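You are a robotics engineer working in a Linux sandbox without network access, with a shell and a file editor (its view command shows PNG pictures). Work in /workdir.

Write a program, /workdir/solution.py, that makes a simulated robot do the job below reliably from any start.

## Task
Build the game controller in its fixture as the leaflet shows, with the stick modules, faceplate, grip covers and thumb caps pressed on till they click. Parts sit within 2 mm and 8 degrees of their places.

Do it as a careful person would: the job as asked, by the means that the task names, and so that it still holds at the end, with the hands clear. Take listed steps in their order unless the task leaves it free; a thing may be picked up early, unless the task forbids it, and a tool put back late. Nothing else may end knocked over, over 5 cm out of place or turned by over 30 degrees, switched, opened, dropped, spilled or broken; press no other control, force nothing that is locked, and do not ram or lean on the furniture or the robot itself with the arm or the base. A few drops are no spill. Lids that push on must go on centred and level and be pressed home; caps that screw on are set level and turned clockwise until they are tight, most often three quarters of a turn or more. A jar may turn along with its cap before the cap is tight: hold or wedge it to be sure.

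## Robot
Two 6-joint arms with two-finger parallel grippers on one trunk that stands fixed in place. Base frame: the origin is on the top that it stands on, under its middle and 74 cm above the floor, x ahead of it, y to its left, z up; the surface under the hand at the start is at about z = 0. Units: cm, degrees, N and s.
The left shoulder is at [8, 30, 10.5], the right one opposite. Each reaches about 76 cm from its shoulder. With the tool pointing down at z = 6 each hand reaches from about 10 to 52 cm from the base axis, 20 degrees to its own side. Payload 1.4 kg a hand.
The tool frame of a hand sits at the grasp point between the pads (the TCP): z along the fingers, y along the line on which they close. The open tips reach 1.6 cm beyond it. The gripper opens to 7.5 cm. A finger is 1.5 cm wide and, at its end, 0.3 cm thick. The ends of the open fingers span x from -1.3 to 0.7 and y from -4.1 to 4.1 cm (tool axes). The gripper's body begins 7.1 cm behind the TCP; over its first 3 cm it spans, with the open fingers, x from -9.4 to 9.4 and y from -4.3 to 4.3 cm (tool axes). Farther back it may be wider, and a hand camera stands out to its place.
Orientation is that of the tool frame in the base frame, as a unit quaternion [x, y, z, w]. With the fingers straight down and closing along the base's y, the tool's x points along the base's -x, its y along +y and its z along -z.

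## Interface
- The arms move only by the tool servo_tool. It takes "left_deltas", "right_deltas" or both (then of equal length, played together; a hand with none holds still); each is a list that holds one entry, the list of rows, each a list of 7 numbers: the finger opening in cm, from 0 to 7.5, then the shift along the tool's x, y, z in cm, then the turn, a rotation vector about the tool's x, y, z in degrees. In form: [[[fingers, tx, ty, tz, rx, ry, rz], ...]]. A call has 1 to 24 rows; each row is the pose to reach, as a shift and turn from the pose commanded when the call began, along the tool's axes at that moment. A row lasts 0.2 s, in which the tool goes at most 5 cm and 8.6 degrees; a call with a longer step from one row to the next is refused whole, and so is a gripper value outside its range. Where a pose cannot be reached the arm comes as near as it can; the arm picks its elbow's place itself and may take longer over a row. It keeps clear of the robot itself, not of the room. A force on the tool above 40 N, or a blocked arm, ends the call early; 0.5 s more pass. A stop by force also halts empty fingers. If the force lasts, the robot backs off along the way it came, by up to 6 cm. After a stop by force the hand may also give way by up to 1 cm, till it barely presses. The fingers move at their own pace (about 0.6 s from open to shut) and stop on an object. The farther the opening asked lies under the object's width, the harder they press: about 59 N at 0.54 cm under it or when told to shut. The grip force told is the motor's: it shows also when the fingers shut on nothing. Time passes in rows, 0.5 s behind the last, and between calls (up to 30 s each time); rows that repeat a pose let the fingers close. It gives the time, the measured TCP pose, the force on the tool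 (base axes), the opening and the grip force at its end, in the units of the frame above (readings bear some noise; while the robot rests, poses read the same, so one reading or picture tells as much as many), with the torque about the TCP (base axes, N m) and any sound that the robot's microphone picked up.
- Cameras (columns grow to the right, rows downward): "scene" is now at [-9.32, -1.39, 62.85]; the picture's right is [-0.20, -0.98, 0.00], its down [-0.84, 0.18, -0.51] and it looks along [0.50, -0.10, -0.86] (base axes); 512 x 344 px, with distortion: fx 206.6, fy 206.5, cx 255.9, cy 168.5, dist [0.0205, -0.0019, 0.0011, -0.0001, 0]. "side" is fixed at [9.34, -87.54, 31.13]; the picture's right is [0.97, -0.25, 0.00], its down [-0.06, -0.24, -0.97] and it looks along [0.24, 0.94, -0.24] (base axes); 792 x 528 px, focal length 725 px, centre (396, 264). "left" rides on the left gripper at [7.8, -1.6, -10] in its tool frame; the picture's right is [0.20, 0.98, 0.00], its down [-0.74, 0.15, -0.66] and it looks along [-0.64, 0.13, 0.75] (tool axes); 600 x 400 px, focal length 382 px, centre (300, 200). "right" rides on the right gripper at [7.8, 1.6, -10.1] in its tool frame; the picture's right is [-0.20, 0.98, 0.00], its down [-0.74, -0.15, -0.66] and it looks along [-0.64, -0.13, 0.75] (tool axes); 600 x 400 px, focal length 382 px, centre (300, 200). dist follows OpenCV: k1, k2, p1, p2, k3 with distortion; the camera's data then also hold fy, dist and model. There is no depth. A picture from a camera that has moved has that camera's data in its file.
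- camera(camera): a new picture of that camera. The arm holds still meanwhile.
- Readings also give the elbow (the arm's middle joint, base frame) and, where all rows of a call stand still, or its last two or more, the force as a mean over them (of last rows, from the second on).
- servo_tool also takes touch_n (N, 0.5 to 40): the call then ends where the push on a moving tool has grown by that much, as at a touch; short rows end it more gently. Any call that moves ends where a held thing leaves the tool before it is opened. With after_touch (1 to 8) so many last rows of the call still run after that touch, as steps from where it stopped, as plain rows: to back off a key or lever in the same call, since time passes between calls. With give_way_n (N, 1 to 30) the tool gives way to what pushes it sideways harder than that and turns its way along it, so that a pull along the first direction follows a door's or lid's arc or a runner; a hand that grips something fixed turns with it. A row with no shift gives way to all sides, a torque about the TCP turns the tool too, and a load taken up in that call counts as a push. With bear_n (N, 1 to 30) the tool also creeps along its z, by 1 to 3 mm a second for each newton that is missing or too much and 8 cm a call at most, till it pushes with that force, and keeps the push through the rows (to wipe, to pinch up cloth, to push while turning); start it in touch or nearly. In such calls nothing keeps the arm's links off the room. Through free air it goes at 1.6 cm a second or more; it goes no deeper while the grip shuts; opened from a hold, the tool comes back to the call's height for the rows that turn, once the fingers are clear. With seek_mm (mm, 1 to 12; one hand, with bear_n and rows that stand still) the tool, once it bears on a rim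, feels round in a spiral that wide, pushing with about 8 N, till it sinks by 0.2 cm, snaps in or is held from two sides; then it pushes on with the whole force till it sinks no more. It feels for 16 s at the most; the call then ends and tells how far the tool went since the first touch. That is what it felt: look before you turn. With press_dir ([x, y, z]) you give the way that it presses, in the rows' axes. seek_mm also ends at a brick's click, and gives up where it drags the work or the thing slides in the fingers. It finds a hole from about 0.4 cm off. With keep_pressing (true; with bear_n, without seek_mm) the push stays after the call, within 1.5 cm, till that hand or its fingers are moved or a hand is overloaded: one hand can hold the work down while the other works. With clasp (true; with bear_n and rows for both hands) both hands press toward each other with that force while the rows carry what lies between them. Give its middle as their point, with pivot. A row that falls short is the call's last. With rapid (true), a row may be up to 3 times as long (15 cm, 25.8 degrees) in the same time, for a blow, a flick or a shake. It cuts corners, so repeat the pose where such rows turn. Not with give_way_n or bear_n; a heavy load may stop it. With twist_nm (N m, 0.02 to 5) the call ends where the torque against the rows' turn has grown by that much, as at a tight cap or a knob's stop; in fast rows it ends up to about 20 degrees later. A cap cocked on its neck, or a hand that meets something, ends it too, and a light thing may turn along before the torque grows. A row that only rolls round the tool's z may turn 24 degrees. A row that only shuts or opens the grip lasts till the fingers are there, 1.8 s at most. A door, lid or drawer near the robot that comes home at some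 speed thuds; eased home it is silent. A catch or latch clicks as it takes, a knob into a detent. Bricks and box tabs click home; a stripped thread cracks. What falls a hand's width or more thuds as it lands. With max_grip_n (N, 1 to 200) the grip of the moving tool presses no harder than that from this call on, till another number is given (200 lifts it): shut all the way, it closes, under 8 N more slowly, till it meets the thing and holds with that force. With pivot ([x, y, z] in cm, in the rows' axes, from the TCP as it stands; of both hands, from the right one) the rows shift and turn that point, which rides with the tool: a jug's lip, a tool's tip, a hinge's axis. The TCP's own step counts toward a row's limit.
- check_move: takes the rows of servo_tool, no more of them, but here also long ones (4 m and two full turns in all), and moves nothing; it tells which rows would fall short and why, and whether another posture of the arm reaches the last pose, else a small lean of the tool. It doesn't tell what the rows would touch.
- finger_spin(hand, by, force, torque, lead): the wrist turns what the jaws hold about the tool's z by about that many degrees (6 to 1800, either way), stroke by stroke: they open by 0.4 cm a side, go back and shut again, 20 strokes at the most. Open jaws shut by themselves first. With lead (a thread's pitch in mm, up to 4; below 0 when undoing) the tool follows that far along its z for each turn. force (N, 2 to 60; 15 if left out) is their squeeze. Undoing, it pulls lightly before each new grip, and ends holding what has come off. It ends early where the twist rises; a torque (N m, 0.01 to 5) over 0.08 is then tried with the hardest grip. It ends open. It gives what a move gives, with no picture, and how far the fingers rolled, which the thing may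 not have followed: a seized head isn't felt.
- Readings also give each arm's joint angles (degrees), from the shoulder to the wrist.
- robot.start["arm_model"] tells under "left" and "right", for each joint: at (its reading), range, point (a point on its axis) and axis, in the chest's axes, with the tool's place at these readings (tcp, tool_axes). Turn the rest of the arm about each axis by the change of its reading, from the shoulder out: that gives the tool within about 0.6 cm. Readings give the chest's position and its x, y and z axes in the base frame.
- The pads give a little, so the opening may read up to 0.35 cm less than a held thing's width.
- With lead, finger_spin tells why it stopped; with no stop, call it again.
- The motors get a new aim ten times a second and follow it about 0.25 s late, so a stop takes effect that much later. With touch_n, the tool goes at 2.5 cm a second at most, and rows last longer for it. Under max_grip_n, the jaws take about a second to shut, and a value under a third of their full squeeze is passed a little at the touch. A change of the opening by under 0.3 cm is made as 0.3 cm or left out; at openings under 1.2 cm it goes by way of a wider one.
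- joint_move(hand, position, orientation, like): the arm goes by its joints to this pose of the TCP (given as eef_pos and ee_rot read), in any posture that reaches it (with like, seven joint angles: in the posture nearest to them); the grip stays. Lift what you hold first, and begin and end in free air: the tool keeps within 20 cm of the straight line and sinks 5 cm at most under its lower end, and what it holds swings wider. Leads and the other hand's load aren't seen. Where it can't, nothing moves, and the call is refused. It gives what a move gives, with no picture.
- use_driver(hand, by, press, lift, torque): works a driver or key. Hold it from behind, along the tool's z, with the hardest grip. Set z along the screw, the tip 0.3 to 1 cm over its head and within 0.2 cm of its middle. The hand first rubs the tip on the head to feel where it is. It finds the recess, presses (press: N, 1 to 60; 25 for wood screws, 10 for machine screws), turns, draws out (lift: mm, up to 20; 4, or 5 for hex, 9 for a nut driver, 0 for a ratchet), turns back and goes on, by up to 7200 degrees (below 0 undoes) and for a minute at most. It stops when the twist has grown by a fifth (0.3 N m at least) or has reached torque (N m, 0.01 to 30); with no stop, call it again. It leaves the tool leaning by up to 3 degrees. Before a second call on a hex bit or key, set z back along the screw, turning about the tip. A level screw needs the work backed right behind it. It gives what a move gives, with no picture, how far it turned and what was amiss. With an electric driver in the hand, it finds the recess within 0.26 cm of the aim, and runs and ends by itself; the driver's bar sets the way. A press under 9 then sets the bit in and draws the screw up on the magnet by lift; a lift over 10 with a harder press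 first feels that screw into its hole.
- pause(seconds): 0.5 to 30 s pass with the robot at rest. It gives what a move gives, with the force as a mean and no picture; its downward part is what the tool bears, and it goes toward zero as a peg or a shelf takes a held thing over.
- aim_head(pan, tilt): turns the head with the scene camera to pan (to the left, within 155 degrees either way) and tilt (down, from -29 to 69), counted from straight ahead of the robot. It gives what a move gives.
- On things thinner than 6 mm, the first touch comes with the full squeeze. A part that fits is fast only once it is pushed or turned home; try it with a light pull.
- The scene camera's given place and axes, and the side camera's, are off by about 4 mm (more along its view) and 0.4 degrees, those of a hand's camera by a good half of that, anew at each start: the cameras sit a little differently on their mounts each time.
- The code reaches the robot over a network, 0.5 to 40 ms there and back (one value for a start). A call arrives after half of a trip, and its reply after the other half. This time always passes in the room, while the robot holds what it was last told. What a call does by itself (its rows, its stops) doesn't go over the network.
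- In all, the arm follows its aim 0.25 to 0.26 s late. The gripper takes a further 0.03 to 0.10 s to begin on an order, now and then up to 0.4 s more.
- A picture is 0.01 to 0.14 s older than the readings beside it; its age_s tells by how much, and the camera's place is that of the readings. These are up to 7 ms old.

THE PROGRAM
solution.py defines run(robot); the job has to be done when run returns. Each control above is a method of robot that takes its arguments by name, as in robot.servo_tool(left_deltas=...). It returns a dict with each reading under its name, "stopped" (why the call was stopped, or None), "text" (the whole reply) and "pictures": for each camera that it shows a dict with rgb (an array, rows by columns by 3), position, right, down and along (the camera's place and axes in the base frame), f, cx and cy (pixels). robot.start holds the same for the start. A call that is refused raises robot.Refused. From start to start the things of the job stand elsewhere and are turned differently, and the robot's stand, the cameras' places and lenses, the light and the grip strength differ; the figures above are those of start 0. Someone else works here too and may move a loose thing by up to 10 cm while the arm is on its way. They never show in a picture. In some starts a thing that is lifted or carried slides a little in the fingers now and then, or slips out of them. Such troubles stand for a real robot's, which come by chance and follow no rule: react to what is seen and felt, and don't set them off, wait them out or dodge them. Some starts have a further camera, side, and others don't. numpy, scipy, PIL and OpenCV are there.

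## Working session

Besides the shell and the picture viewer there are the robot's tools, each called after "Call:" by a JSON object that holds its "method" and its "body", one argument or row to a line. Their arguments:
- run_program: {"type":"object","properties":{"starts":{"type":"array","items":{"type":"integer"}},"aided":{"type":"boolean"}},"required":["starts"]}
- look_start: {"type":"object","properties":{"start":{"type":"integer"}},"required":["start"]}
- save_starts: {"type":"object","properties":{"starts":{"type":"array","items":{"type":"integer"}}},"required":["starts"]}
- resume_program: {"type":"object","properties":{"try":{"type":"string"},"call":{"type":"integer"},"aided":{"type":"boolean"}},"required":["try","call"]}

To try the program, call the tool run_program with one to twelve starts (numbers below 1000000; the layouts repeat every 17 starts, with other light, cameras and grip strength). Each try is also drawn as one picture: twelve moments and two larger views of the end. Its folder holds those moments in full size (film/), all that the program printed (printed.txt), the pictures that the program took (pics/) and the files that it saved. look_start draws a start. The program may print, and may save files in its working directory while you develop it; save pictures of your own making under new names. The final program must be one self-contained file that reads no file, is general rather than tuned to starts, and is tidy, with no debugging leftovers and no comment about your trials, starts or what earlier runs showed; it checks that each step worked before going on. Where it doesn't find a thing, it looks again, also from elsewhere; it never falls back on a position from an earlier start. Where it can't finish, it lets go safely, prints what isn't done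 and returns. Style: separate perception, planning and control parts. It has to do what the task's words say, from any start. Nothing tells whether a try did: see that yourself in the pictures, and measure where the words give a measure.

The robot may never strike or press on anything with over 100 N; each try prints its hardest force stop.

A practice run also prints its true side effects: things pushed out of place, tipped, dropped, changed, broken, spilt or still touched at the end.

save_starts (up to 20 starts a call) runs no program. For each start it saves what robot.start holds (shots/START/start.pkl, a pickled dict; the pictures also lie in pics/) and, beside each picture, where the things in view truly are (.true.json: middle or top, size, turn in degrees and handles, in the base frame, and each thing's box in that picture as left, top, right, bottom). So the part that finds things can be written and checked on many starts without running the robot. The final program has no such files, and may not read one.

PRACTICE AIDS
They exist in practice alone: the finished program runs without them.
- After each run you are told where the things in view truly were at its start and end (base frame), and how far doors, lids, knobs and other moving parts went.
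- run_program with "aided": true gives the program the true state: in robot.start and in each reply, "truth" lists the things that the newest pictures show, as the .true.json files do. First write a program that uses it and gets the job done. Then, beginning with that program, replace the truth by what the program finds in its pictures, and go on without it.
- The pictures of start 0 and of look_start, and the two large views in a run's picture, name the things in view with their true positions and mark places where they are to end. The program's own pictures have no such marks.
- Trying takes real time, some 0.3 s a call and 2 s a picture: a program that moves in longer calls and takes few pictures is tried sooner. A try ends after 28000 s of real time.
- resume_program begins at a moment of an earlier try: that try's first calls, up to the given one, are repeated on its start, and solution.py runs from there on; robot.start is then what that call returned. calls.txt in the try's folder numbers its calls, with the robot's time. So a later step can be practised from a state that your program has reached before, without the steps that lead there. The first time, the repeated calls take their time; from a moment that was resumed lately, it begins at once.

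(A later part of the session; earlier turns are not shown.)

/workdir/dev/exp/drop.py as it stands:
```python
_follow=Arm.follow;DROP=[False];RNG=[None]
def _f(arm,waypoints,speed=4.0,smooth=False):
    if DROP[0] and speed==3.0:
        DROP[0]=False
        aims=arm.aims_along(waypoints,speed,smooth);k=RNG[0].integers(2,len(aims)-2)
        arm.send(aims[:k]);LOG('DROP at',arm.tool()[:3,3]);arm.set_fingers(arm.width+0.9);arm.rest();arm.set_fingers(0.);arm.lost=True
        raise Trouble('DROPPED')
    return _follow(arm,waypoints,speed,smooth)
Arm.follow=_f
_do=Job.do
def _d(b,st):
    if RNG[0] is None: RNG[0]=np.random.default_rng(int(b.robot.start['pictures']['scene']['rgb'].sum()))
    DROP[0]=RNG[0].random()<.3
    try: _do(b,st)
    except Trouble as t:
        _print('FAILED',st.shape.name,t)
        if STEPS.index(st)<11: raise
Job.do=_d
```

```bash
cd /workdir; cat src/47_world.py src/48_finding.py
```

```text
# =====================================================================================
# Perception, part 4: the map of the table
# =====================================================================================

CELL, CORNER, CELLS = 0.1, np.array([-15.0, -80.0]), (950, 1600)
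COARSE = 5 * CELL
GROUND = np.dstack([*(np.mgrid[:CELLS[0] // 5, :CELLS[1] // 5] + 0.5) * COARSE + CORNER[:, None, None], np.zeros((190, 320))])
TALL = 60.0


def cells_of(points, size=CELL):
    index = ((points[..., :2] - CORNER) / size).astype(int)
    return tuple(np.clip(index[..., k], 0, round(CELLS[k] * CELL / size) - 1) for k in (0, 1))


def raise_to(heights, mesh, at):
    """Raises a height map to the top of a mesh."""
    above = 1000.0
    view = View({"rgb": np.zeros((1, 1, 3)), "f": above / CELL, "cx": 0.0, "cy": 0.0})
    rows, columns = cells_of(apply(at, mesh.points))
    x0, x1, y0, y1 = rows.min(), rows.max() + 1, columns.min(), columns.max() + 1
    camera = pose((*(CORNER + CELL * np.array([x0, y0])), above), np.array([[0, 1, 0], [1, 0, 0], [0, 0, -1]]))
    drawing = Drawing(view, [(mesh, inv(camera) @ at)], (0, 0, y1 - y0, x1 - x0), camera[2, :3])
    top = above - drawing.depth(drawing.face, np.dstack(np.mgrid[:x1 - x0, :y1 - y0][::-1]))
    heights[x0:x1, y0:y1] = np.maximum(heights[x0:x1, y0:y1], top)


def opened(mask, cells):
    return cv2.morphologyEx(mask.astype(np.uint8), cv2.MORPH_OPEN, disc(cells)) > 0


def backdrop_heights(heads, fixture, bases):
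    """Coarse heights of whatever is much larger than a part, from where the head can't see the table.

    Such things may rise steeply from their near edge, as the leaflets do, till the table shows behind
    them. Beyond the table's sides and far edge there may be walls.
    """
    bare = [opened(head.surfaces > 0, 1) for head in heads]

    def seen_through(height):
        return np.any([np.logical_and(*head.sample(mask, GROUND + (0, 0, height))) for head, mask in zip(heads, bare)], 0)

    known = seen_through(0)
    _, patches, stats, _ = cv2.connectedComponentsWithStats(opened(known, 3).astype(np.uint8))
    cells = cv2.findNonZero(((stats[patches, cv2.CC_STAT_AREA] > 400) & (patches > 0)).astype(np.uint8))
    table = cv2.fillConvexPoly(np.zeros(known.shape, np.uint8), cv2.convexHull(np.vstack([cells, cells * np.int32((1, 0))])), 1)
    known |= (np.abs(apply(inv(fixture), GROUND)[..., :2]) < (9, 12)).all(-1) | (GROUND[..., 0] < 2)
    for base in bases:
        known |= np.linalg.norm(GROUND[..., :2] - base[:2], axis=-1) < 17
    large = cv2.morphologyEx((~known).astype(np.uint8), cv2.MORPH_OPEN, np.ones((21, 21)))
    run = np.zeros(large.shape)
    for row in range(1, len(run)):
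        run[row] = large[row] * (run[row - 1] + COARSE)
    heights = np.minimum(2.0 * np.maximum(run - 0.5, 0), TALL)
    for height in range(30, 2, -1):
        heights = np.where(seen_through(height), np.minimum(heights, height), heights)
    return np.where(cv2.erode(table, disc(4)) > 0, heights, TALL).astype(np.float32)


class Thing:
    """A part with its pose, that pose's covariance in the part's own frame, and how well it matched."""

    def __init__(self, shape, at, doubt=None, score=0.0):
        self.shape, self.at, self.doubt, self.score = shape, at, doubt, score

    @property
    def middle(self):
        return apply(self.at, self.shape.middle)

    def keep_way_up(self, before):
        """For a plain part that has tipped over, takes that of its two like poses which is nearer to the one it had."""
        flip = pose(self.shape.middle, rot((180, 0, 0))) @ pose(-self.shape.middle)
        gain = turned_apart(self.shape, self.at, before) - turned_apart(self.shape, self.at @ flip, before)
        if self.shape.plain and tilt_of(self.at) > 50 and gain > 45:
            self.at, self.doubt = self.at @ flip, carried_doubt(flip, self.doubt)


class World:
    """Where the things are, in a frame that is tied to the head's first sight of the fixture.

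    Mounts are the heights of fixed things. Hints are poor matches, and mirages are matches that the hand did not find.
    """

    def __init__(self, fixture, backdrop, bases):
        self.fixture, self.backdrop, self.mounts = fixture, backdrop, np.zeros(CELLS, np.float32)
        raise_to(self.mounts, join(post(2.0, 0, TALL, STEEL), post(6.0, 0, 1.5, STEEL)), flat())
        for base in bases:
            raise_to(self.mounts, prism(rect(*both(3.8), *both(10.3)), 0, 0.6, STEEL), flat(*base[:2]))
        self.trays, self.loose, self.seated, self.hints, self.mirages = [], [], [], [], []

    def items(self, without=None):
        """Meshes and poses of the fixture and of all parts but one."""
        return [(FIXTURE, self.fixture)] + [(thing.shape.mesh, thing.at) for thing in self.seated + self.loose if thing is not without]

    def assembly(self):
        """The fixture with what is seated in it, as one mesh in its frame."""
        return join(FIXTURE, *(thing.shape.mesh.moved(inv(self.fixture) @ thing.at) for thing in self.seated))

    def floors(self):
        """Height map of what a loose part can lie on."""
        heights = np.zeros(CELLS, np.float32)
        for mesh, at in [(TRAY, tray) for tray in self.trays] + self.items()[:1 + len(self.seated)]:
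            raise_to(heights, mesh, at)
        return heights

    def heights(self, without=None):
        """Height map of everything but one thing. Before any part is found, one may lie anywhere."""
        heights = np.maximum(np.kron(self.backdrop, np.ones((5, 5), np.float32)), self.mounts)
        for mesh, at in [(TRAY, tray) for tray in self.trays] + self.items(without):
            raise_to(heights, mesh, at)
        return heights if self.loose or self.seated else np.maximum(heights, 2.6)

    def search_area(self, arms):
        """Points 2 cm apart on the table around the fixture, within reach of an arm."""
        points = GROUND[::4, ::4][self.backdrop[::4, ::4] == 0]
        reach = np.min([np.linalg.norm(points[:, :2] - arm.chain.points[0, :2], axis=1) for arm in arms], 0)
        return points[(reach > 6) & (reach < 66) & (points[:, 0] > 3) & (np.linalg.norm(points - self.fixture[:3, 3], axis=1) < 48)]
# =====================================================================================
# Perception, part 5: finding the trays and the parts
# =====================================================================================

TABLE_TONE = tones_of(TABLE)


def likeness(tones, paints):
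    """How well tones agree, from 0 to 1, with a paint or with one paint for each of them, matt or in a sheen."""
    best = 0.0
    for sheen, credit in ((0, 1.0), (35, 0.8)):
        wanted = tones_of(np.add(paints, sheen)) - TABLE_TONE
        colourful = np.hypot(wanted[..., 1] - 0.2, wanted[..., 2])
        miss = tones - wanted
        light = (miss[..., 0] + 0.1 + 0.15 * colourful) / (0.55 + 0.45 * colourful)
        tint = (miss[..., 1] ** 2 + miss[..., 2] ** 2) / (0.12 + 0.38 * colourful) ** 2
        best = np.maximum(best, credit / (1 + (light ** 2 + tint) ** 3))
    return best


def in_camera(view, items):
    return [(mesh, inv(view.camera) @ at) for mesh, at in items]


def unexplained(view, items):
    """Pixels that show neither the bare table nor a tray nor one of these known things."""
    drawing = Drawing(view, in_camera(view, items), (0, 0, view.width, view.height), view.up)
    drawn = drawing.face > 0
    drawn[drawn] = likeness(view.tones[drawn], drawing.paints[drawing.face[drawn]]) > 0.2
    return view.busy & ~grown(drawn, 2) & ~view.hidden


def level_doubt(at, across, up, lean, turn):
    """Covariance, in a thing's frame, of errors across and up the table, in lean and in turn."""
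    return carried_doubt(pose(rotation=at[:3, :3].T), spread(across, across, up, lean, lean, turn))


def locate(views, mesh, expected, doubt, others=(), stages=Fit.FINE, at=None):
    """Pose and covariance of a mesh from several pictures, with its edges' support in each."""
    prior = np.linalg.inv(doubt)
    at = expected if at is None else at
    information, pull, fits = prior.copy(), np.zeros(6), []
    for view in views:
        seen = inv(view.camera) @ at
        camera_doubt = carried_doubt(inv(seen), CAMERA_DOUBT)
        fit = Fit(view, mesh, seen, np.linalg.inv(information) + camera_doubt, in_camera(view, others), stages)
        gained, pulled = weakened(fit.information, fit.pull, camera_doubt)
        information, pull = information + gained, pull + pulled + gained @ twist_of(inv(expected) @ at)
        at = expected @ step_of(np.linalg.solve(information, pull))
        fits.append(fit)
    return at, np.linalg.inv(information), fits


def best_views(views, points, count):
    """The views that show most of these points from nearest by."""
    middle = points.mean(0)
    merits = np.array([view.sample(view.hidden, points)[1].mean() ** 3 * view.quality(middle)
                       / np.linalg.norm(view.camera[:3, 3] - middle) for view in views])
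    return [views[k] for k in np.argsort(-merits)[:count] if merits[k] > 0.25 * merits.max()]


def find_trays(views):
    """Poses of the trays: where the pictures have a tray's colour within a tray's outline, but not round it."""
    votes, weights = np.zeros((2,) + GROUND.shape[:2], np.float32)
    for view in views:
        labels, shown = view.sample(view.surfaces, GROUND + (0, 0, TRAY_FLOOR))
        weight = shown * view.quality(GROUND)
        votes += weight * np.array([0, -1, 1])[labels]
        weights += weight
    votes /= weights + 0.1
    x, y = np.mgrid[-32:33, -32:33] * COARSE
    scores = []
    for yaw in range(-90, 90, 3):
        beyond = (np.abs(apply(flat(yaw=-yaw), np.dstack([x, y, 0 * x]))[..., :2]) - np.ptp(TRAY.points, axis=0)[:2] / 2).max(-1)
        within, around = beyond < 0, (beyond > 0) & (beyond < 1.5)
        scores.append(cv2.filter2D(votes, -1, (within / within.sum() - around / around.sum()).astype(np.float32)))
    trays = []
    for column, row in peaks(np.max(scores, 0), 3, 36):
        options = np.array(scores)[:, row, column]
        if options.max() > 0.7:
            at = flat(*GROUND[row, column], -90 + 3 * options.argmax())
            for stages in (Fit.ROUGH, Fit.FINE):
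                at = locate(best_views(views, apply(at, TRAY.points), 5), TRAY, at, spread(0.4, 0.4, 0.01, 0.02, 0.02, 2), (), stages)[0]
            trays.append(at)
    return trays


def line_directions(image, faint):
    """Each pixel's edge direction, as a vector at twice its angle. That is of unit length unless the edge is faint."""
    x, y = (cv2.Sobel(image, -1, *axis) / 8 for axis in ((1, 0), (0, 1)))
    return np.dstack([(x * x - y * y).sum(2), 2 * (x * y).sum(2)]) / ((x * x + y * y).sum(2, keepdims=True) + faint ** 2)


class Patch:
    """The piece of a view round a place, shrunk, with maps of how like a shape's paints it looks."""

    def __init__(self, view, fresh, shape, place):
        local = apply(inv(view.camera), place)
        length = shape.size * view.f / local[2]
        self.view, self.shape, self.scale = view, shape, min(1.0, max(20.0, 4 * shape.size) / length)
        side = int(2.6 * length * self.scale) + 8
        corner = view.project(local) - side / 2 / self.scale
        self.window, self.f, self.centre = (0, 0, side, side), view.f * self.scale, (view.centre - corner) * self.scale
        shrink = np.c_[self.scale * np.eye(2), -corner * self.scale]
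        tones, fresh, self.shown, distinct = (cv2.warpAffine(layer.astype(np.float32), shrink, (side, side)) for layer in
                                              (view.tones, fresh, ~view.hidden, (view.surfaces == 0) | (view.tones[..., 0] < -0.3)))
        self.likes = np.array([likeness(tones, paint) * fresh for paint in shape.paints], np.float32)
        self.beyond = self.likes.max(0) * distinct
        self.lines = fresh[..., None] * line_directions(tones * np.float32((1, 2, 2)), 0.04)

    project, rays = View.project, View.rays

    def match(self, at, slide=True):
        """How well a drawing at this pose matches, at its best shift, and the pose so shifted."""
        seen = inv(self.view.camera) @ at
        drawing = Drawing(self, [(self.shape.mesh, seen)], self.window, self.view.up)
        drawn = drawing.face > 0
        ring = grown(drawn, 3) & ~grown(drawn, 1)
        if not drawn.any():
            return 0.0, at
        x, y, width, height = cv2.boundingRect(ring.astype(np.uint8))
        box = np.s_[y:y + height, x:x + width]

        def summed(image, mask):
            return cv2.matchTemplate(image if slide else image[box], mask[box].astype(np.float32), cv2.TM_CCORR)

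        paint = np.abs(drawing.paints[:, None] - self.shape.paints).sum(-1).argmin(1)[drawing.face]
        drawn &= ~drawing.mirrors[drawing.face]
        within = sum(summed(like, drawn & (paint == k)) for k, like in enumerate(self.likes))
        score = (within / np.maximum(summed(self.shown, drawn), 0.6 * drawn.sum())
                 - summed(self.beyond, ring) / np.maximum(summed(self.shown, ring), 0.6 * ring.sum()))
        if slide:
            relief = np.dstack([drawing.face > 0, 0.4 * drawing.normals[drawing.face], drawing.paints[drawing.face] / 200])
            lines = line_directions(cv2.GaussianBlur(relief.astype(np.float32), (0, 0), 0.7), 0.1)
            score = 0.5 * score + summed(self.lines, lines) / (lines ** 2).sum()
        _, best, _, (column, row) = cv2.minMaxLoc(score)
        if not slide:
            return best, at
        middle = apply(at, self.shape.middle)
        pixel = self.view.project(apply(seen, self.shape.middle)) + np.array([column - x, row - y]) / self.scale
        return best, pose(self.view.point_at(pixel, middle[2]) - middle) @ at


class Search:
    """Looks for parts in some pictures, among what the known things don't explain."""

    STEP = 0.25

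    def __init__(self, world, views, without=None, near=None, radius=None):
        self.world, self.views, self.without, self.floors = world, views, without, world.floors()
        known = world.items(without) + [(TRAY_RIM, tray) for tray in world.trays]
        self.fresh = {view: unexplained(view, known) for view in views}
        low, high = ((0, -75), (72, 75)) if near is None else (near[:2] - radius, near[:2] + radius)
        x, y = np.mgrid[low[0]:high[0]:self.STEP, low[1]:high[1]:self.STEP]
        self.grid = np.dstack([x, y, 0 * x])
        self.grid[..., 2] = self.floors[cells_of(self.grid)] + 0.8
        self.allowed = (world.backdrop[cells_of(self.grid, COARSE)] < 2.5) & (world.mounts[cells_of(self.grid)] == 0)
        self.weights, self.samples = np.zeros(x.shape), []
        for view in views:
            layers, shown = view.sample(np.dstack([view.tones, self.fresh[view]]), self.grid)
            weight = shown * view.quality(self.grid)
            self.weights += weight
            chosen = (weight > 0) & (layers[..., 3] > 0)
            self.samples.append((chosen, layers[chosen, :3], weight[chosen]))

    def places(self, shape, count):
        """Places where the pictures agree on a blot of a shape's paints and size."""
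        heat = np.zeros(self.weights.shape)
        for chosen, tones, weight in self.samples:
            heat[chosen] += weight * np.max([likeness(tones, paint) for paint in shape.paints], 0)
        heat /= self.weights + 0.15
        width = np.sqrt(shape.extent[:2].prod()) / self.STEP
        heat = cv2.morphologyEx(cv2.GaussianBlur(heat, (0, 0), 0.3 * width), cv2.MORPH_TOPHAT, disc(int(width) + 3))
        heat = (heat - cv2.GaussianBlur(heat, (0, 0), width)) * self.allowed
        found = peaks(heat, count, int(0.6 * shape.size / self.STEP) + 2)
        return [self.grid[row, column] for column, row in found if heat[row, column] > max(0.04, 0.15 * heat.max())]

    def resting(self, shape, at, firmly=True):
        """The pose set down on what lies under it, and how far the part may be from that."""
        under = self.floors[cells_of(apply(at, np.vstack([shape.hull, (shape.hull + shape.middle) / 2])))]
        at = flat(z=np.median(under) + shape.stand * firmly - lowest(at, shape.hull)) @ at
        if not firmly:
            return at, level_doubt(at, 0.5, 0.5, 12, 10)
        if shape.stand:
            return at, level_doubt(at, 0.5, 0.6, 3, 8)
        return at, level_doubt(at, 0.5, *((0.05, 0.3) if np.ptp(under) < 0.1 else (0.3, 12)), 8)

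    def assess(self, shape, expected, doubt, views):
        """The thing that results from fitting a shape near a pose."""
        middle = apply(expected, shape.middle)
        others = neighbours(self.world, middle, shape.size + 2, self.without)
        at = locate(views[:1], shape.mesh, expected, doubt, others, Fit.ROUGH if shape.size > 4 else Fit.FINE)[0]
        at, doubt, fits = locate(views, shape.mesh, expected, doubt, others, at=at)
        scores = [fit.support + Patch(view, self.fresh[view], shape, middle).match(view.camera @ fit.at, False)[0]
                  for view, fit in zip(views, fits)]
        middle = apply(at, shape.middle)
        mirages = sum(mirage.shape is shape and np.linalg.norm(mirage.middle - middle) < 2.5 for mirage in self.world.mirages)
        return Thing(shape, at, doubt, np.mean(scores) / 2 * (self.world.mounts[cells_of(middle)] == 0) - 0.08 * mirages)

    def recognise(self, shape, place, rests, firmly=True):
        """The likeliest thing of this shape at a place, lying in one of these ways."""
        views = best_views(self.views, place + 0.4 * (shape.hull - shape.middle) @ np.diag([1, 1, 0]), 3)
        if not views:
            return Thing(shape, flat(*place[:2]) @ rests[0])
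        patch, options = Patch(views[0], self.fresh[views[0]], shape, place), []
        for rest in rests:
            period = 360 // len(shape.turns) if abs(rest[2, 2]) > 0.999 else 360
            for yaw in range(0, period, 8 if shape.size > 10 else 15):
                options.append(patch.match(self.resting(shape, flat(*place[:2], 0, yaw) @ rest, firmly)[0]))
        options.sort(key=lambda option: -option[0])
        chosen = [options[0][1]]
        for score, at in options:
            if score > max(0.25, options[0][0] - 0.2) and all(turned_apart(shape, at, other) > 35 - shape.size for other in chosen):
                chosen.append(at)
        things = [self.assess(shape, *self.resting(shape, at, firmly), views) for at in chosen[:min(3 + len(rests), 12)]]
        return max(things, key=lambda thing: thing.score + 0.06 * (tilt_of(thing.at) < 30) - 0.12 * (tilt_of(thing.at) > 150))

    def examine(self, shape, place):
        """The likeliest thing of this shape at a place, however it lies."""
        thing = self.recognise(shape, place, shape.rests)
        if thing.score < 0.68:
            leaning = self.recognise(shape, place, shape.tumbles, False)
            if leaning.score > thing.score + 0.08:
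                return leaning
        return thing


def overlap(one, other):
    """Whether two things can't both be there."""
    return any((np.abs(apply(inv(a.at), b.middle) - a.shape.middle) < a.shape.extent / 2 + 0.2 + 1.5 * np.abs(a.at[2, :3])).all()
               for a, b in ((one, other), (other, one)))


def identify(world, views, wanted, near=None, radius=None):
    """Adds to the world those of the wanted shapes that the pictures show: large ones and upright ones first.

    Poor matches are kept as hints.
    """
    wanted = list(wanted)
    for smallest, rests, least in ((5, 1, 0.5), (0, 1, 0.62), (0, 1, 0.52), (0, None, 0.45)):
        shapes = {shape: wanted.count(shape) for shape in wanted if shape.size > smallest}
        if not shapes:
            continue
        search = Search(world, views, None, near, radius)
        found = [search.recognise(shape, place, shape.rests[:rests]) for shape, count in shapes.items()
                 for place in search.places(shape, count + (6 if least > 0.6 or smallest else 14))]
        for thing in sorted(found, key=lambda thing: -thing.score):
            if thing.score > least and thing.shape in wanted and not any(overlap(thing, other) for other in world.loose):
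                world.loose.append(thing)
                wanted.remove(thing.shape)
            elif thing.score > 0.15 and rests is None:
                world.hints.append(thing)
    return wanted
```

```bash
cd /workdir; cat src/70_bench.py src/80_skills.py
```

```text
# =====================================================================================
# Control, part 2: getting about the table and looking at it
# =====================================================================================


class Bench:
    """The two arms and the world. One arm works at a time while the other is parked."""

    def __init__(self, robot):
        self.robot, self.chance = robot, np.random.default_rng(1)
        self.arms = [Arm(robot, side) for side in ("left", "right")]
        self.world, self.working, self.views = None, None, []

    def other(self, arm):
        return self.arms[arm is self.arms[0]]

    def space(self, arm, without=None):
        return Space(arm, self.other(arm), self.world.heights(without))

    def take_turn(self, arm):
        if self.working not in (None, arm):
            self.park()

    def travel(self, arm, q, opening, hold=None, speed=4.0):
        """Goes to these readings. The fingers get narrower before that, but wider only after it."""
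        if opening < arm.opening:
            arm.set_fingers(opening)
        for way in islice(self.space(arm, hold and hold.thing).routes(q, hold.points() if hold else ()), 5):
            missed = arm.would_miss(way)
            if min(missed, default=24) >= 22 and 24 not in missed:
                self.working = arm
                arm.follow(way, speed)
                if opening > arm.opening:
                    arm.set_fingers(opening)
                return
            LOG('would miss', missed)  #D
            if 24 in missed:
                break
        raise Trouble("the %s arm has no free way" % arm.side)

    def go(self, arm, q, opening=OPEN):
        self.take_turn(arm)
        self.travel(arm, q, opening)

    def park(self):
        arm = self.working
        for _ in range(3):
            try:
                self.travel(arm, arm.park, OPEN, speed=5.0)
                self.working = None
                return
            except Trouble:
                arm.recover(True)
        raise Trouble("the %s arm can't be parked" % arm.side)

    def get_bearings(self):
        """Finds the fixture and the large things with the head camera, looking past the arms, and parks these."""
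        heads = [HeadView(self.robot.start["pictures"]["scene"])]
        for arm in self.arms:
            arm.rest()
        for outward, pans in ((-25, (35, -35)), (0, (-35, 35, 0))):
            for arm in self.arms:
                arm.follow([arm.drawn_in(outward)])
            for pan in pans:
                self.robot.aim_head(pan=pan, tilt=52)
                heads.append(HeadView(self.robot.camera(camera="scene")["pictures"]["scene"]))
        score, fixture = max((spot_fixture(head) for head in (heads[0], *heads[-3:])), key=lambda found: found[0])
        if score < 0.4:
            raise Trouble("the fixture was not found")
        tone = measure_table_tone(heads, fixture)
        for head in heads:
            head.table_tone = tone
        self.heads = heads  #D
        bases = [arm.chain.points[0] for arm in self.arms]
        self.world = World(fixture, backdrop_heights(heads, fixture, bases), bases)
        for arm in self.arms:
            space = self.space(arm)
            for outward in range(5, 45, 5):
                if not space.is_free(arm.drawn_in(outward + 5)):
                    break
                arm.park = arm.drawn_in(outward)
            arm.follow([arm.park])

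    def calibrate(self, arm, count=10):
        """Learns an arm's errors from views of the bare fixture in postures that differ widely."""
        calibration, fixture, views = arm.calibration, self.world.fixture, []
        space, turns = self.space(arm), attitudes(range(0, 360, 15), range(-30, 46, 15), (-20, 0, 20))
        tried = []
        while len(views) < count and len(tried) < 3 * count:
            rough = len(views) < 2
            q, tools = viewpoints(arm, space, apply(fixture, (0.5, 0, 2)), (26, 32) if rough else (17, 21, 26), turns)
            steepness = -(tools @ calibration.camera())[:, 2, 2]
            if views:
                merit = 30 * steepness + np.min([np.linalg.norm((q - old) * (1, 1, 1, 1, 1, 0.35), axis=1) for old in tried], 0)
            else:
                merit = 100 * steepness - 0.3 * np.abs(q[:, 4:] - (90, 0)).sum(1) + self.chance.normal(0, 5 * len(tried), len(q))
            merit -= 1000 * np.maximum(0.45 - steepness, 0) + 1000 * (tools[:, 2, 3] < (9 if rough else 5))
            if not len(q):
                break
            tried.append(q[merit.argmax()])
            try:
                self.go(arm, tried[-1], (OPEN, 4.5, 1.5)[len(views) % 3])
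            except Trouble:
                continue
            view = arm.look()
            fit = search_fixture(view, fixture)
            if fit.support > 0.45:
                views.append(view)
                calibration.learn(view.q, view.strain, fixture @ inv(fit.at), carried_doubt(fit.at, fit.covariance))
                calibration.solve()
        if len(views) < 3:
            raise Trouble("the %s hand's camera did not find the fixture" % arm.side)
        calibration.mount = measure_mount(views)
        calibration.solve()
        for view in views:
            view.place()
        calibration.table_tone = measure_table_tone(views, fixture)
        self.views += views

    def look_over(self, points, limit):
        """Takes pictures that together show these points of the table, and then some more of those that they show poorly."""
        spaces, views = {arm: self.space(arm) for arm in self.arms}, []
        for count in (limit, limit // 3):
            plan = plan_survey(spaces, self.views[0], points, count, self.chance) if len(points) else []
            while plan:
                arm, q = plan.pop(np.argmin([np.abs(q - arm.q).max() + 1000 * (arm is not self.working) for arm, q in plan]))
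                with suppress(Trouble):
                    self.go(arm, q)
                    views.append(arm.look())
            points = points[shown_well(self.views[0], np.reshape([view.camera for view in views], (-1, 4, 4)), points).sum(0) < 0.8]
            LOG('LOOKED', len(views), len(points))  #D
        return views
# =====================================================================================
# Control, part 3: taking parts, putting them down and seating them
# =====================================================================================

GRIP_N, CLICK_FORCES = 30.0, (12, 20, 26, 32)


class Assembler(Bench):
    """What an arm can do with a part."""

    def __init__(self, robot):
        super().__init__(robot)
        self.hold, self.tried = None, []

    def clicked(self):
        """Whether a click was heard since the present part was last taken."""
        return any(arm.clicks for arm in self.arms)

    def forget_clicks(self):
        for arm in self.arms:
            arm.clicks = 0

    def is_guided(self, thing, step):
        return step.guides(inv(self.world.fixture) @ thing.at)

    def is_home(self, thing, step):
        return self.clicked() if step.clicks else step.holds(inv(self.world.fixture) @ thing.at)

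    def look_closely(self, arm, thing):
        """Up to two pictures of a thing from different sides."""
        place, turns = thing.middle, attitudes(range(0, 360, 15), range(-40, 51, 10), (-25, 0, 25))
        q, tools = viewpoints(arm, self.space(arm), place, np.array((13, 16, 20, 26, 33)) + 0.4 * thing.shape.size, turns, row=0.25)
        eyes = (tools @ arm.calibration.camera())[:, :3, 3] - place
        sides = unit(eyes)
        sights = place + np.linspace(0.06, 0.8, 30)[:, None] * eyes[:, None]
        hidden = Space.over((self.world.heights(thing), CELL), sights) < 0
        merit = -0.05 * np.linalg.norm(eyes, axis=1) - 3 * np.maximum(0.72 - sides[:, 2], 0) - 2 * hidden
        merit += self.chance.normal(0, 0.03, len(q))
        views = []
        for _ in range(min(10, len(q))):
            apart = [np.minimum(np.linalg.norm(sides - unit(view.camera[:3, 3] - place), axis=1), 0.7) for view in views]
            best = np.argmax(merit + 2 * sum(apart) - 0.004 * np.abs(q - arm.q).max(1))
            merit[np.abs(q - q[best]).max(1) < 15] -= 10
            with suppress(Trouble):
                self.go(arm, q[best])
                views.append(arm.look())
            if len(views) == 2:
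                break
        return views

    def inspect(self, thing, step, least, trusted=True):
        """Finds a thing's exact pose from close by. Says if it is there; if not, it is forgotten.

        A trusted thing needs less evidence if it is found just where it was known to be.
        """
        world, shape = self.world, thing.shape
        at_seat = np.linalg.norm(thing.middle - apply(world.fixture @ step.seat, shape.middle)) < 2.0
        arm = self.working if at_seat and self.working else self.planner(thing, step).handiest_arm()
        views = self.look_closely(arm, thing) or self.look_closely(self.other(arm), thing)
        found = Search(world, views, thing, thing.middle, 1.0).examine(shape, thing.middle)
        LOG('inspect', round(found.score, 2), found.middle - thing.middle, round(tilt_of(found.at), 1))  #D
        if at_seat and views:
            sights = [sight_in_seat(view, world, thing, step) for view in views]
            if np.mean([sight.score for sight in sights]) > max(found.score - 0.1, 0.4):
                found, least = max(sights, key=lambda sight: sight.score), 0.4
        agrees = np.linalg.norm(found.middle - thing.middle) < 0.3 and turned_apart(shape, found.at, thing.at) < 15
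        if found.score < min(least, 0.36 if agrees and trusted else 1.0):
            world.loose.remove(thing)
            return False
        thing.at, thing.doubt = found.at, found.doubt
        return True

    def handicaps(self, arm, grasps):
        """Extra costs for grasps like those already tried in this step."""
        costs = np.zeros(len(grasps.costs))
        for move in self.tried:
            if move.arm is arm:
                costs += 1.0 + 3.0 * (np.einsum("kij,ij->k", grasps.tools[:, :3, :3], move.grasp.tools[:3, :3]) > 2.9)
        return costs

    def planner(self, thing, step, loosely=False):
        return Planner(self.world, {arm: self.space(arm, thing) for arm in self.arms}, thing, step, self.handicaps, loosely)

    def vet(self, planner, best):
        """The best of a planner's moves with its cost and the opening with which to go there, unless none beats the one given.

        Where the hand comes near the robot's body, the robot is asked too. Narrow fingers need less room there.
        """
        for _ in range(25):
            move = planner.best()
            if move is None or move.cost >= best[0]:
                break
            arm = move.arm
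            self.take_turn(arm)
            for handicap, opening in ((0, min(move.opening + 1.0, OPEN)), (3, float(move.grasp.widths) + 0.6)):
                arm.set_fingers(opening)
                gap = planner.spaces[arm].gaps(arm.calibration.joints(move.tool)[0], move.tool, opening)
                hindrance = 0 if gap > 4.5 else arm.hindrance(move.tool)
                LOG('MOVE', move.arm.side, round(move.cost, 1), planner.thing.middle, 'pitch', round(np.arcsin(-move.tool[2, 0]) / DEG), 'w', round(float(move.grasp.widths), 2), 'LOOSE' * move.grasp.loose, round(opening, 1), 'gap', round(float(gap), 1), hindrance, move.goal[:2, 3] if move.detour else '', round(tilt_of(move.goal)))  #D
                best = min(best, (move.cost + handicap + 5 * hindrance, move, opening), key=lambda option: option[0])
                if hindrance == 0:
                    break
            if best[0] == move.cost:
                break
            planner.rule_out(move)
        return best

    def plan(self, thing, step):
        """The best move toward the seat, and the opening with which to go there."""
        best = self.vet(self.planner(thing, step), (np.inf, None, None))
        if best[0] > 2 * LOOSE_COST and not thing.shape.round:
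            best = self.vet(self.planner(thing, step, loosely=True), best)
        if np.isinf(best[0]):
            raise Trouble("no way was found to take the %s" % thing.shape.name)
        return best[1:]

    def pick(self, thing, move, opening):
        """Comes down over a thing by sight, grips it and lifts it."""
        arm, grasp, shape = move.arm, inv(thing.at) @ move.tool, thing.shape
        rise = max(apply(thing.at, shape.hull)[:, 2].max(), PART_HEIGHT) + 0.8 - lowest(move.tool, FINGERTIPS)
        self.go(arm, arm.calibration.nearest_joints(flat(z=rise) @ move.tool), opening)
        for across, least in ((0.4, 0.38), (0.1, 0.27)):
            at, support = follow_up(arm.look(), self.world, thing, across)
            LOG('follow', round(support, 2), offset_between(arm.tool(), at @ grasp))  #D
            if support < least:
                self.world.mirages.append(Thing(shape, thing.at))
                raise Trouble("the %s is not seen where it was" % shape.name)
            thing.at = at
            if across > 0.1:
                arm.set_fingers(min(move.opening, opening))
                arm.trim(pose(PAD_SPOT), flat(z=rise) @ at @ grasp @ pose(PAD_SPOT), (0.15, 0.15, 0.6, 3, 3, 3))
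                arm.shift_to(flat(z=0.08) @ at @ grasp, 1.0)
        for slack in (0.07, 0.11, 0.18):
            arm.trim(pose(PAD_SPOT), at @ grasp @ pose(PAD_SPOT), (slack, slack, slack, 1.5, 1.5, 1.5))
        arm.set_fingers(shape.squeeze * move.grasp.widths if shape.squeeze < 1 else 0.0, max_grip_n=GRIP_N)
        LOG('grip', arm.width, float(move.grasp.widths), arm.reply[arm.side + '_grasp_force'])  #D
        hold = Hold(arm, thing, move.grasp, arm.look(), self.world)
        LOG('hold', round(hold.support, 2), twist_of(hold.pose @ move.grasp.tools))  #D
        if not (arm.width > 0.3 if move.grasp.loose else -0.5 < arm.width - hold.width < 0.3 and hold.support > 0.3):
            arm.set_fingers(move.opening)
            raise Trouble("the fingers missed the %s" % shape.name)
        self.hold = hold
        self.forget_clicks()
        if shape.stand and at[2, 3] > shape.stand:
            raise_to(self.world.mounts, STAND_ROOM, at)
        arm.rise(PART_HEIGHT + 0.8, 2.0)

    def carry(self, at):
        """Brings the held thing to a pose."""
        hold, arm = self.hold, self.hold.arm
        q, reached = arm.calibration.joints(at @ inv(hold.pose), 2.0)
        if not reached:
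            raise Trouble("the %s can't be brought there as it is held" % hold.shape.name)
        self.travel(arm, q, arm.opening, hold, 3.0)

    def observe(self):
        """Looks at the fixture and at what is held. Returns the fixture's pose as the arm reckons it."""
        view, hold = self.working.look(), self.hold
        fixture = sight_fixture(view, self.world, [(hold.mesh, view.tool @ hold.pose)] if hold else [])
        if hold:
            hold.track(view, [(self.world.assembly(), fixture)])
        return fixture

    def let_go(self, play):
        hold, arm = self.hold, self.hold.arm
        hold.thing.at, self.hold = arm.tool() @ hold.pose, None
        arm.set_fingers(max(hold.width, arm.width) + play)
        arm.rise(3.0)

    def lower(self, points, height):
        """Dips till the lowest of these points of the tool frame is at a height, or something is met."""
        arm, stalled = self.working, False
        for _ in range(9):
            left = lowest(arm.tool(), points) - height
            if left < 0.12:
                break
            depth = np.clip(left, 0.35, 0.5)
            stalls = arm.dip(apply(arm.tool(), points.mean(0)), depth + 0.3 * stalled) < 0.5 * depth
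            if stalls and (stalled or left < 0.22):
                break
            stalled = stalls

    def put_down(self, spot):
        hold, arm = self.hold, self.hold.arm
        self.carry(flat(z=PART_HEIGHT + 0.8) @ spot)
        with suppress(Trouble):
            hold.track(arm.look(), neighbours(self.world, spot[:3, 3], hold.shape.size + 6, hold.thing))
        arm.shift_to(flat(z=0.4) @ spot @ inv(hold.pose), 1.0)
        self.lower(apply(hold.pose, hold.shape.hull), lowest(spot, hold.shape.hull) - 0.5)
        self.let_go(1.2)

    def line_up(self, seat, step):
        """Trims the held part by sight till it hangs a dip above its seat's entry. Returns the seat's pose."""
        hold, arm = self.hold, self.hold.arm
        radius = step.shape.size / 2 * DEG
        tolerance = np.array((0.03, 0.03, 0.16, *[min(1.2, 0.06 / radius)] * 2, 30 if step.shape.round else min(1.2, 0.03 / radius)))
        for slack in np.linspace(1, 2.5, 12):
            goal = self.observe() @ seat
            error = twist_of(inv(goal) @ arm.tool() @ hold.pose)
            if error[2] > step.entry + 1.0 or np.abs(error[3:5]).max() > 3:
                arm.shift_to(flat(z=step.entry + 0.4) @ goal @ inv(hold.pose), 1.0)
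            elif arm.trim(hold.pose, flat(z=step.entry) @ goal, slack * tolerance, 0.3):
                break
        return goal

    def insert(self, step, seat):
        """Lets the held part into a seat, given in the fixture's frame, and lets go. A firm part that clicks is pressed first.

        Where the part comes down on the seat's rim, that shows by how much its height in the fingers was misjudged.
        """
        hold, arm, soft = self.hold, self.hold.arm, step.shape.squeeze < 1
        self.carry(self.world.fixture @ flat(z=step.entry + 2.0) @ seat)
        for _ in range(5):
            goal = self.line_up(seat, step)
            self.lower(hold.pose[None, :3, 3], goal[2, 3] + (0.2 if soft else -0.2 if step.clicks else step.release - 0.06))
            tool = inv(self.observe()) @ arm.tool()
            off = twist_of(inv(seat) @ tool @ hold.pose)
            across, depth = np.hypot(*off[:2]), step.entry - off[2]
            grounded = Space.over(self.space(arm, hold.thing).close, apply(self.world.fixture @ tool, hand_points(hold.width))) < 0.05
            LOG('LOWERED', off, step.entry, Space.over(self.space(arm, hold.thing).close, apply(self.world.fixture @ tool, hand_points(hold.width))).round(2))  #D
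            if not step.clicks:
                done = across < 0.2 and depth > (0.11 if grounded else np.clip(step.entry - step.release - 0.12, 0.11, 0.36))
            elif soft:
                done = self.clicked() or across < (0.25 if depth > 0.3 else 0.15)
            else:
                done = self.clicked() or across < 0.2 and depth > -0.1 and arm.press(goal[:3, 3], CLICK_FORCES)
            if done:
                return self.let_go(0.5)
            if step.clicks and not soft and depth > step.entry + 0.15:
                break
            if abs(depth) < 0.36 and not (soft or grounded):
                hold.misjudged(0.75 * depth)
            arm.rise(1.5)
        raise Trouble("the %s does not go in" % hold.shape.name)

    def check(self, thing, step):
        """Says if a thing that the hand has just left is plainly seen in its seat."""
        self.working.set_fingers(OPEN)
        sight = sight_in_seat(self.working.look(), self.world, thing, step)
        if sight.score < 0.5 or not self.is_guided(sight, step):
            return False
        thing.at, thing.doubt = sight.at, sight.doubt
        return True

    def push_home(self, thing, step):
        """Pushes down on a part in its seat with shut fingers: till it clicks, or lightly if it is not to click."""
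        for point in step.pushes:
            point = apply(inv(self.world.fixture) @ thing.at, point)
            push = plan_push({arm: self.space(arm) for arm in self.arms}, apply(self.world.fixture, point))
            if push is None or self.is_home(thing, step):
                continue
            arm, tool, touch = push
            self.go(arm, arm.calibration.nearest_joints(flat(z=2.0) @ tool), 3.0)
            goal = pose(apply(self.observe(), point), tool[:3, :3])
            arm.set_fingers(0.0, max_grip_n=GRIP_N)
            arm.shift_to(flat(z=0.5) @ goal @ pose(-touch), 1.0)
            arm.trim(pose(touch), goal, (0.06, 0.06, 0.15, 5, 5, 5), 0.35, 8)
            self.lower(touch[None], goal[2, 3] - step.entry - 0.2)
            LOG('PUSH', apply(arm.tool(), touch) - goal[:3, 3])  #D
            if not self.is_home(thing, step):
                arm.press(goal[:3, 3], CLICK_FORCES if step.clicks else (6,))
            LOG('PUSHED', self.clicked(), apply(arm.tool(), touch) - goal[:3, 3])  #D
            arm.rise(3.0)
            if not step.clicks:
                self.check(thing, step)

    def set_aside(self):
        """Puts what the hand holds on a free spot, upright if it is held about so."""
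        hold, arm = self.hold, self.hold.arm
        arm.rise(1.5)
        at = arm.tool() @ hold.pose
        lying = hold.shape.rests[0] if tilt_of(at) < 30 else pose(rotation=at[:3, :3])
        lying = flat(z=-lowest(lying, hold.shape.hull)) @ lying
        spots = free_spots(self.world.heights(hold.thing), hold.shape, [arm], 8)
        places = np.array([flat(*spot, yaw) @ lying for spot in spots for yaw in range(0, 360, 30)]).reshape(-1, 4, 4)
        costs = handling_costs(arm, self.space(arm, hold.thing), flat(z=0.3) @ places @ inv(hold.pose), hold.width + 1.2, 3.0, 0.0)
        if np.isinf(costs).all():
            raise Trouble("there is no room to put the %s down" % hold.shape.name)
        costs += 0.1 * np.linalg.norm(places[:, :3, 3] - at[:3, 3], axis=1) + self.chance.normal(0, 0.3, len(costs))
        self.put_down(places[costs.argmin()])

    def free_hand(self):
        """After a trouble: sets down whatever the working hand still holds, and clears the hand."""
        arm = self.working
        for _ in range(3):
            if self.hold and not arm.lost and not self.clicked():
                with suppress(Trouble):
                    self.set_aside()
        if self.hold:
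            self.hold.thing.at = arm.tool() @ self.hold.pose
            self.world.loose.remove(self.hold.thing)
            self.hold = None
        if arm:
            with suppress(Trouble):
                arm.set_fingers(max(arm.opening, arm.width + 0.5))
                arm.rise(3.0)
```

```bash
cd /workdir; cat exp/drop.py; for s in 9 21 17 1; do echo "== $s"; grep -n "DROP at" runs/042_start$s/log.txt; done; sed -n '/DROP at/,$p' runs/042_start9/log.txt | cut -c1-260 | head -60
```

```text
== 9
121:383 DROP at [34.1   0.49  9.08]
== 21
106:339 DROP at [39.15 16.33  6.86]
222:523 DROP at [33.97 10.67  8.73]
== 17
244:582 DROP at [33.34 -4.96  7.14]
337:726 DROP at [ 22.07 -12.66   7.31]
510:993 DROP at [33.34 -6.44  7.36]
== 1
444:774 DROP at [ 31.7  -26.67   6.45]
632:1060 DROP at [28.76 -9.5   7.43]
965:1547 DROP at [ 32.22 -13.98   9.42]
1048:1675 DROP at [ 32.18 -18.23  10.43]
383 DROP at [34.1   0.49  9.08]
386 TROUBLE DROPPED
386 MISHAP 
386 PRINT Starting again on the shoulder button: DROPPED
405 LOOKED 4 0
405 LOOKED 4 0
405 SEARCHED 13 [] [(array([ 42.77, -11.02,   1.19]), 0.27), (array([ 42.73, -11.05,   1.19]), 0.25), (array([24.47, -9.94,  1.03]), 0.25), (array([39.77, -9.52,  1.21]), 0.23), (array([ 39.66, -10.7 ,   1.19]), 0.22)]
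414 inspect -0.02 [ 2.01 -1.81 -0.11] 90.0
443 LOOKED 8 0
443 LOOKED 8 0
443 SEARCHED 25 [array([ 54.45, -15.96,   0.79])] [(array([ 54.46, -16.05,   0.79]), 0.42), (array([55.2 ,  9.01,  0.79]), 0.3), (array([42.83, 19.36,  1.2 ]), 0.27), (array([ 39.9 , -10.62,   1.19]), 0.26), (array([55.21,  8.87,  0.63]), 0.26), (array([ 30.6 
452 inspect 0.29 [ 0.47 -0.52 -0.17] 90.0
458 inspect 0.18 [ 0.3  -0.11  0.  ] 0.1
466 inspect 0.22 [-0.33  2.5   0.  ] 0.0
472 inspect 0.23 [-0.27  2.25  0.16] 0.1
535 LOOKED 19 9
556 LOOKED 25 0
556 SEARCHED None [] [(array([55.65, 23.57,  0.7 ]), 0.36), (array([40.41, 30.23,  1.18]), 0.35), (array([ 54.45, -16.49,   0.65]), 0.32), (array([40.49, 27.86,  1.18]), 0.3), (array([46.53, 32.74,  0.91]), 0.3), (array([ 53.51, -47.37,   0.8 ]), 0.26), (array
563 inspect 0.34 [-0.17 -2.33  1.09] 68.8
569 inspect 0.08 [0.37 2.82 0.01] 0.0
578 inspect 0.24 [0.69 0.03 0.04] 89.9
636 LOOKED 18 19
667 LOOKED 26 1
667 SEARCHED None [] [(array([54.91,  1.67,  0.79]), 0.37), (array([54.98, 20.85,  0.78]), 0.36), (array([ 56.98, -16.69,   0.79]), 0.34), (array([45.27, 23.43,  1.17]), 0.34), (array([ 53.5 , -47.43,   0.79]), 0.32), (array([45.64, 28.96,  1.19]), 0.32), (arr
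676 inspect 0.23 [-0.17  0.83  0.  ] 0.0
682 inspect 0.32 [0.68 0.41 0.54] 100.5
691 inspect 0.42 [-2.91  0.38  0.3 ] 51.0
691 TROUBLE the shoulder button was not found
691 Traceback (most recent call last):
  File "solution.py", line 2874, in run
    b.do(st)
    ~~~~^^^^
  File "solution.py", line 2895, in _d
    try: _do(b,st)
         ~~~^^^^^^
  File "solution.py", line 2785, in do
    raise Trouble("the %s %s" % (step.shape.name, "could not be seated" if thing else "was not found"))
<run_path>.Trouble: the shoulder button was not found
cat: exp/drop.py: No such file or directory
```

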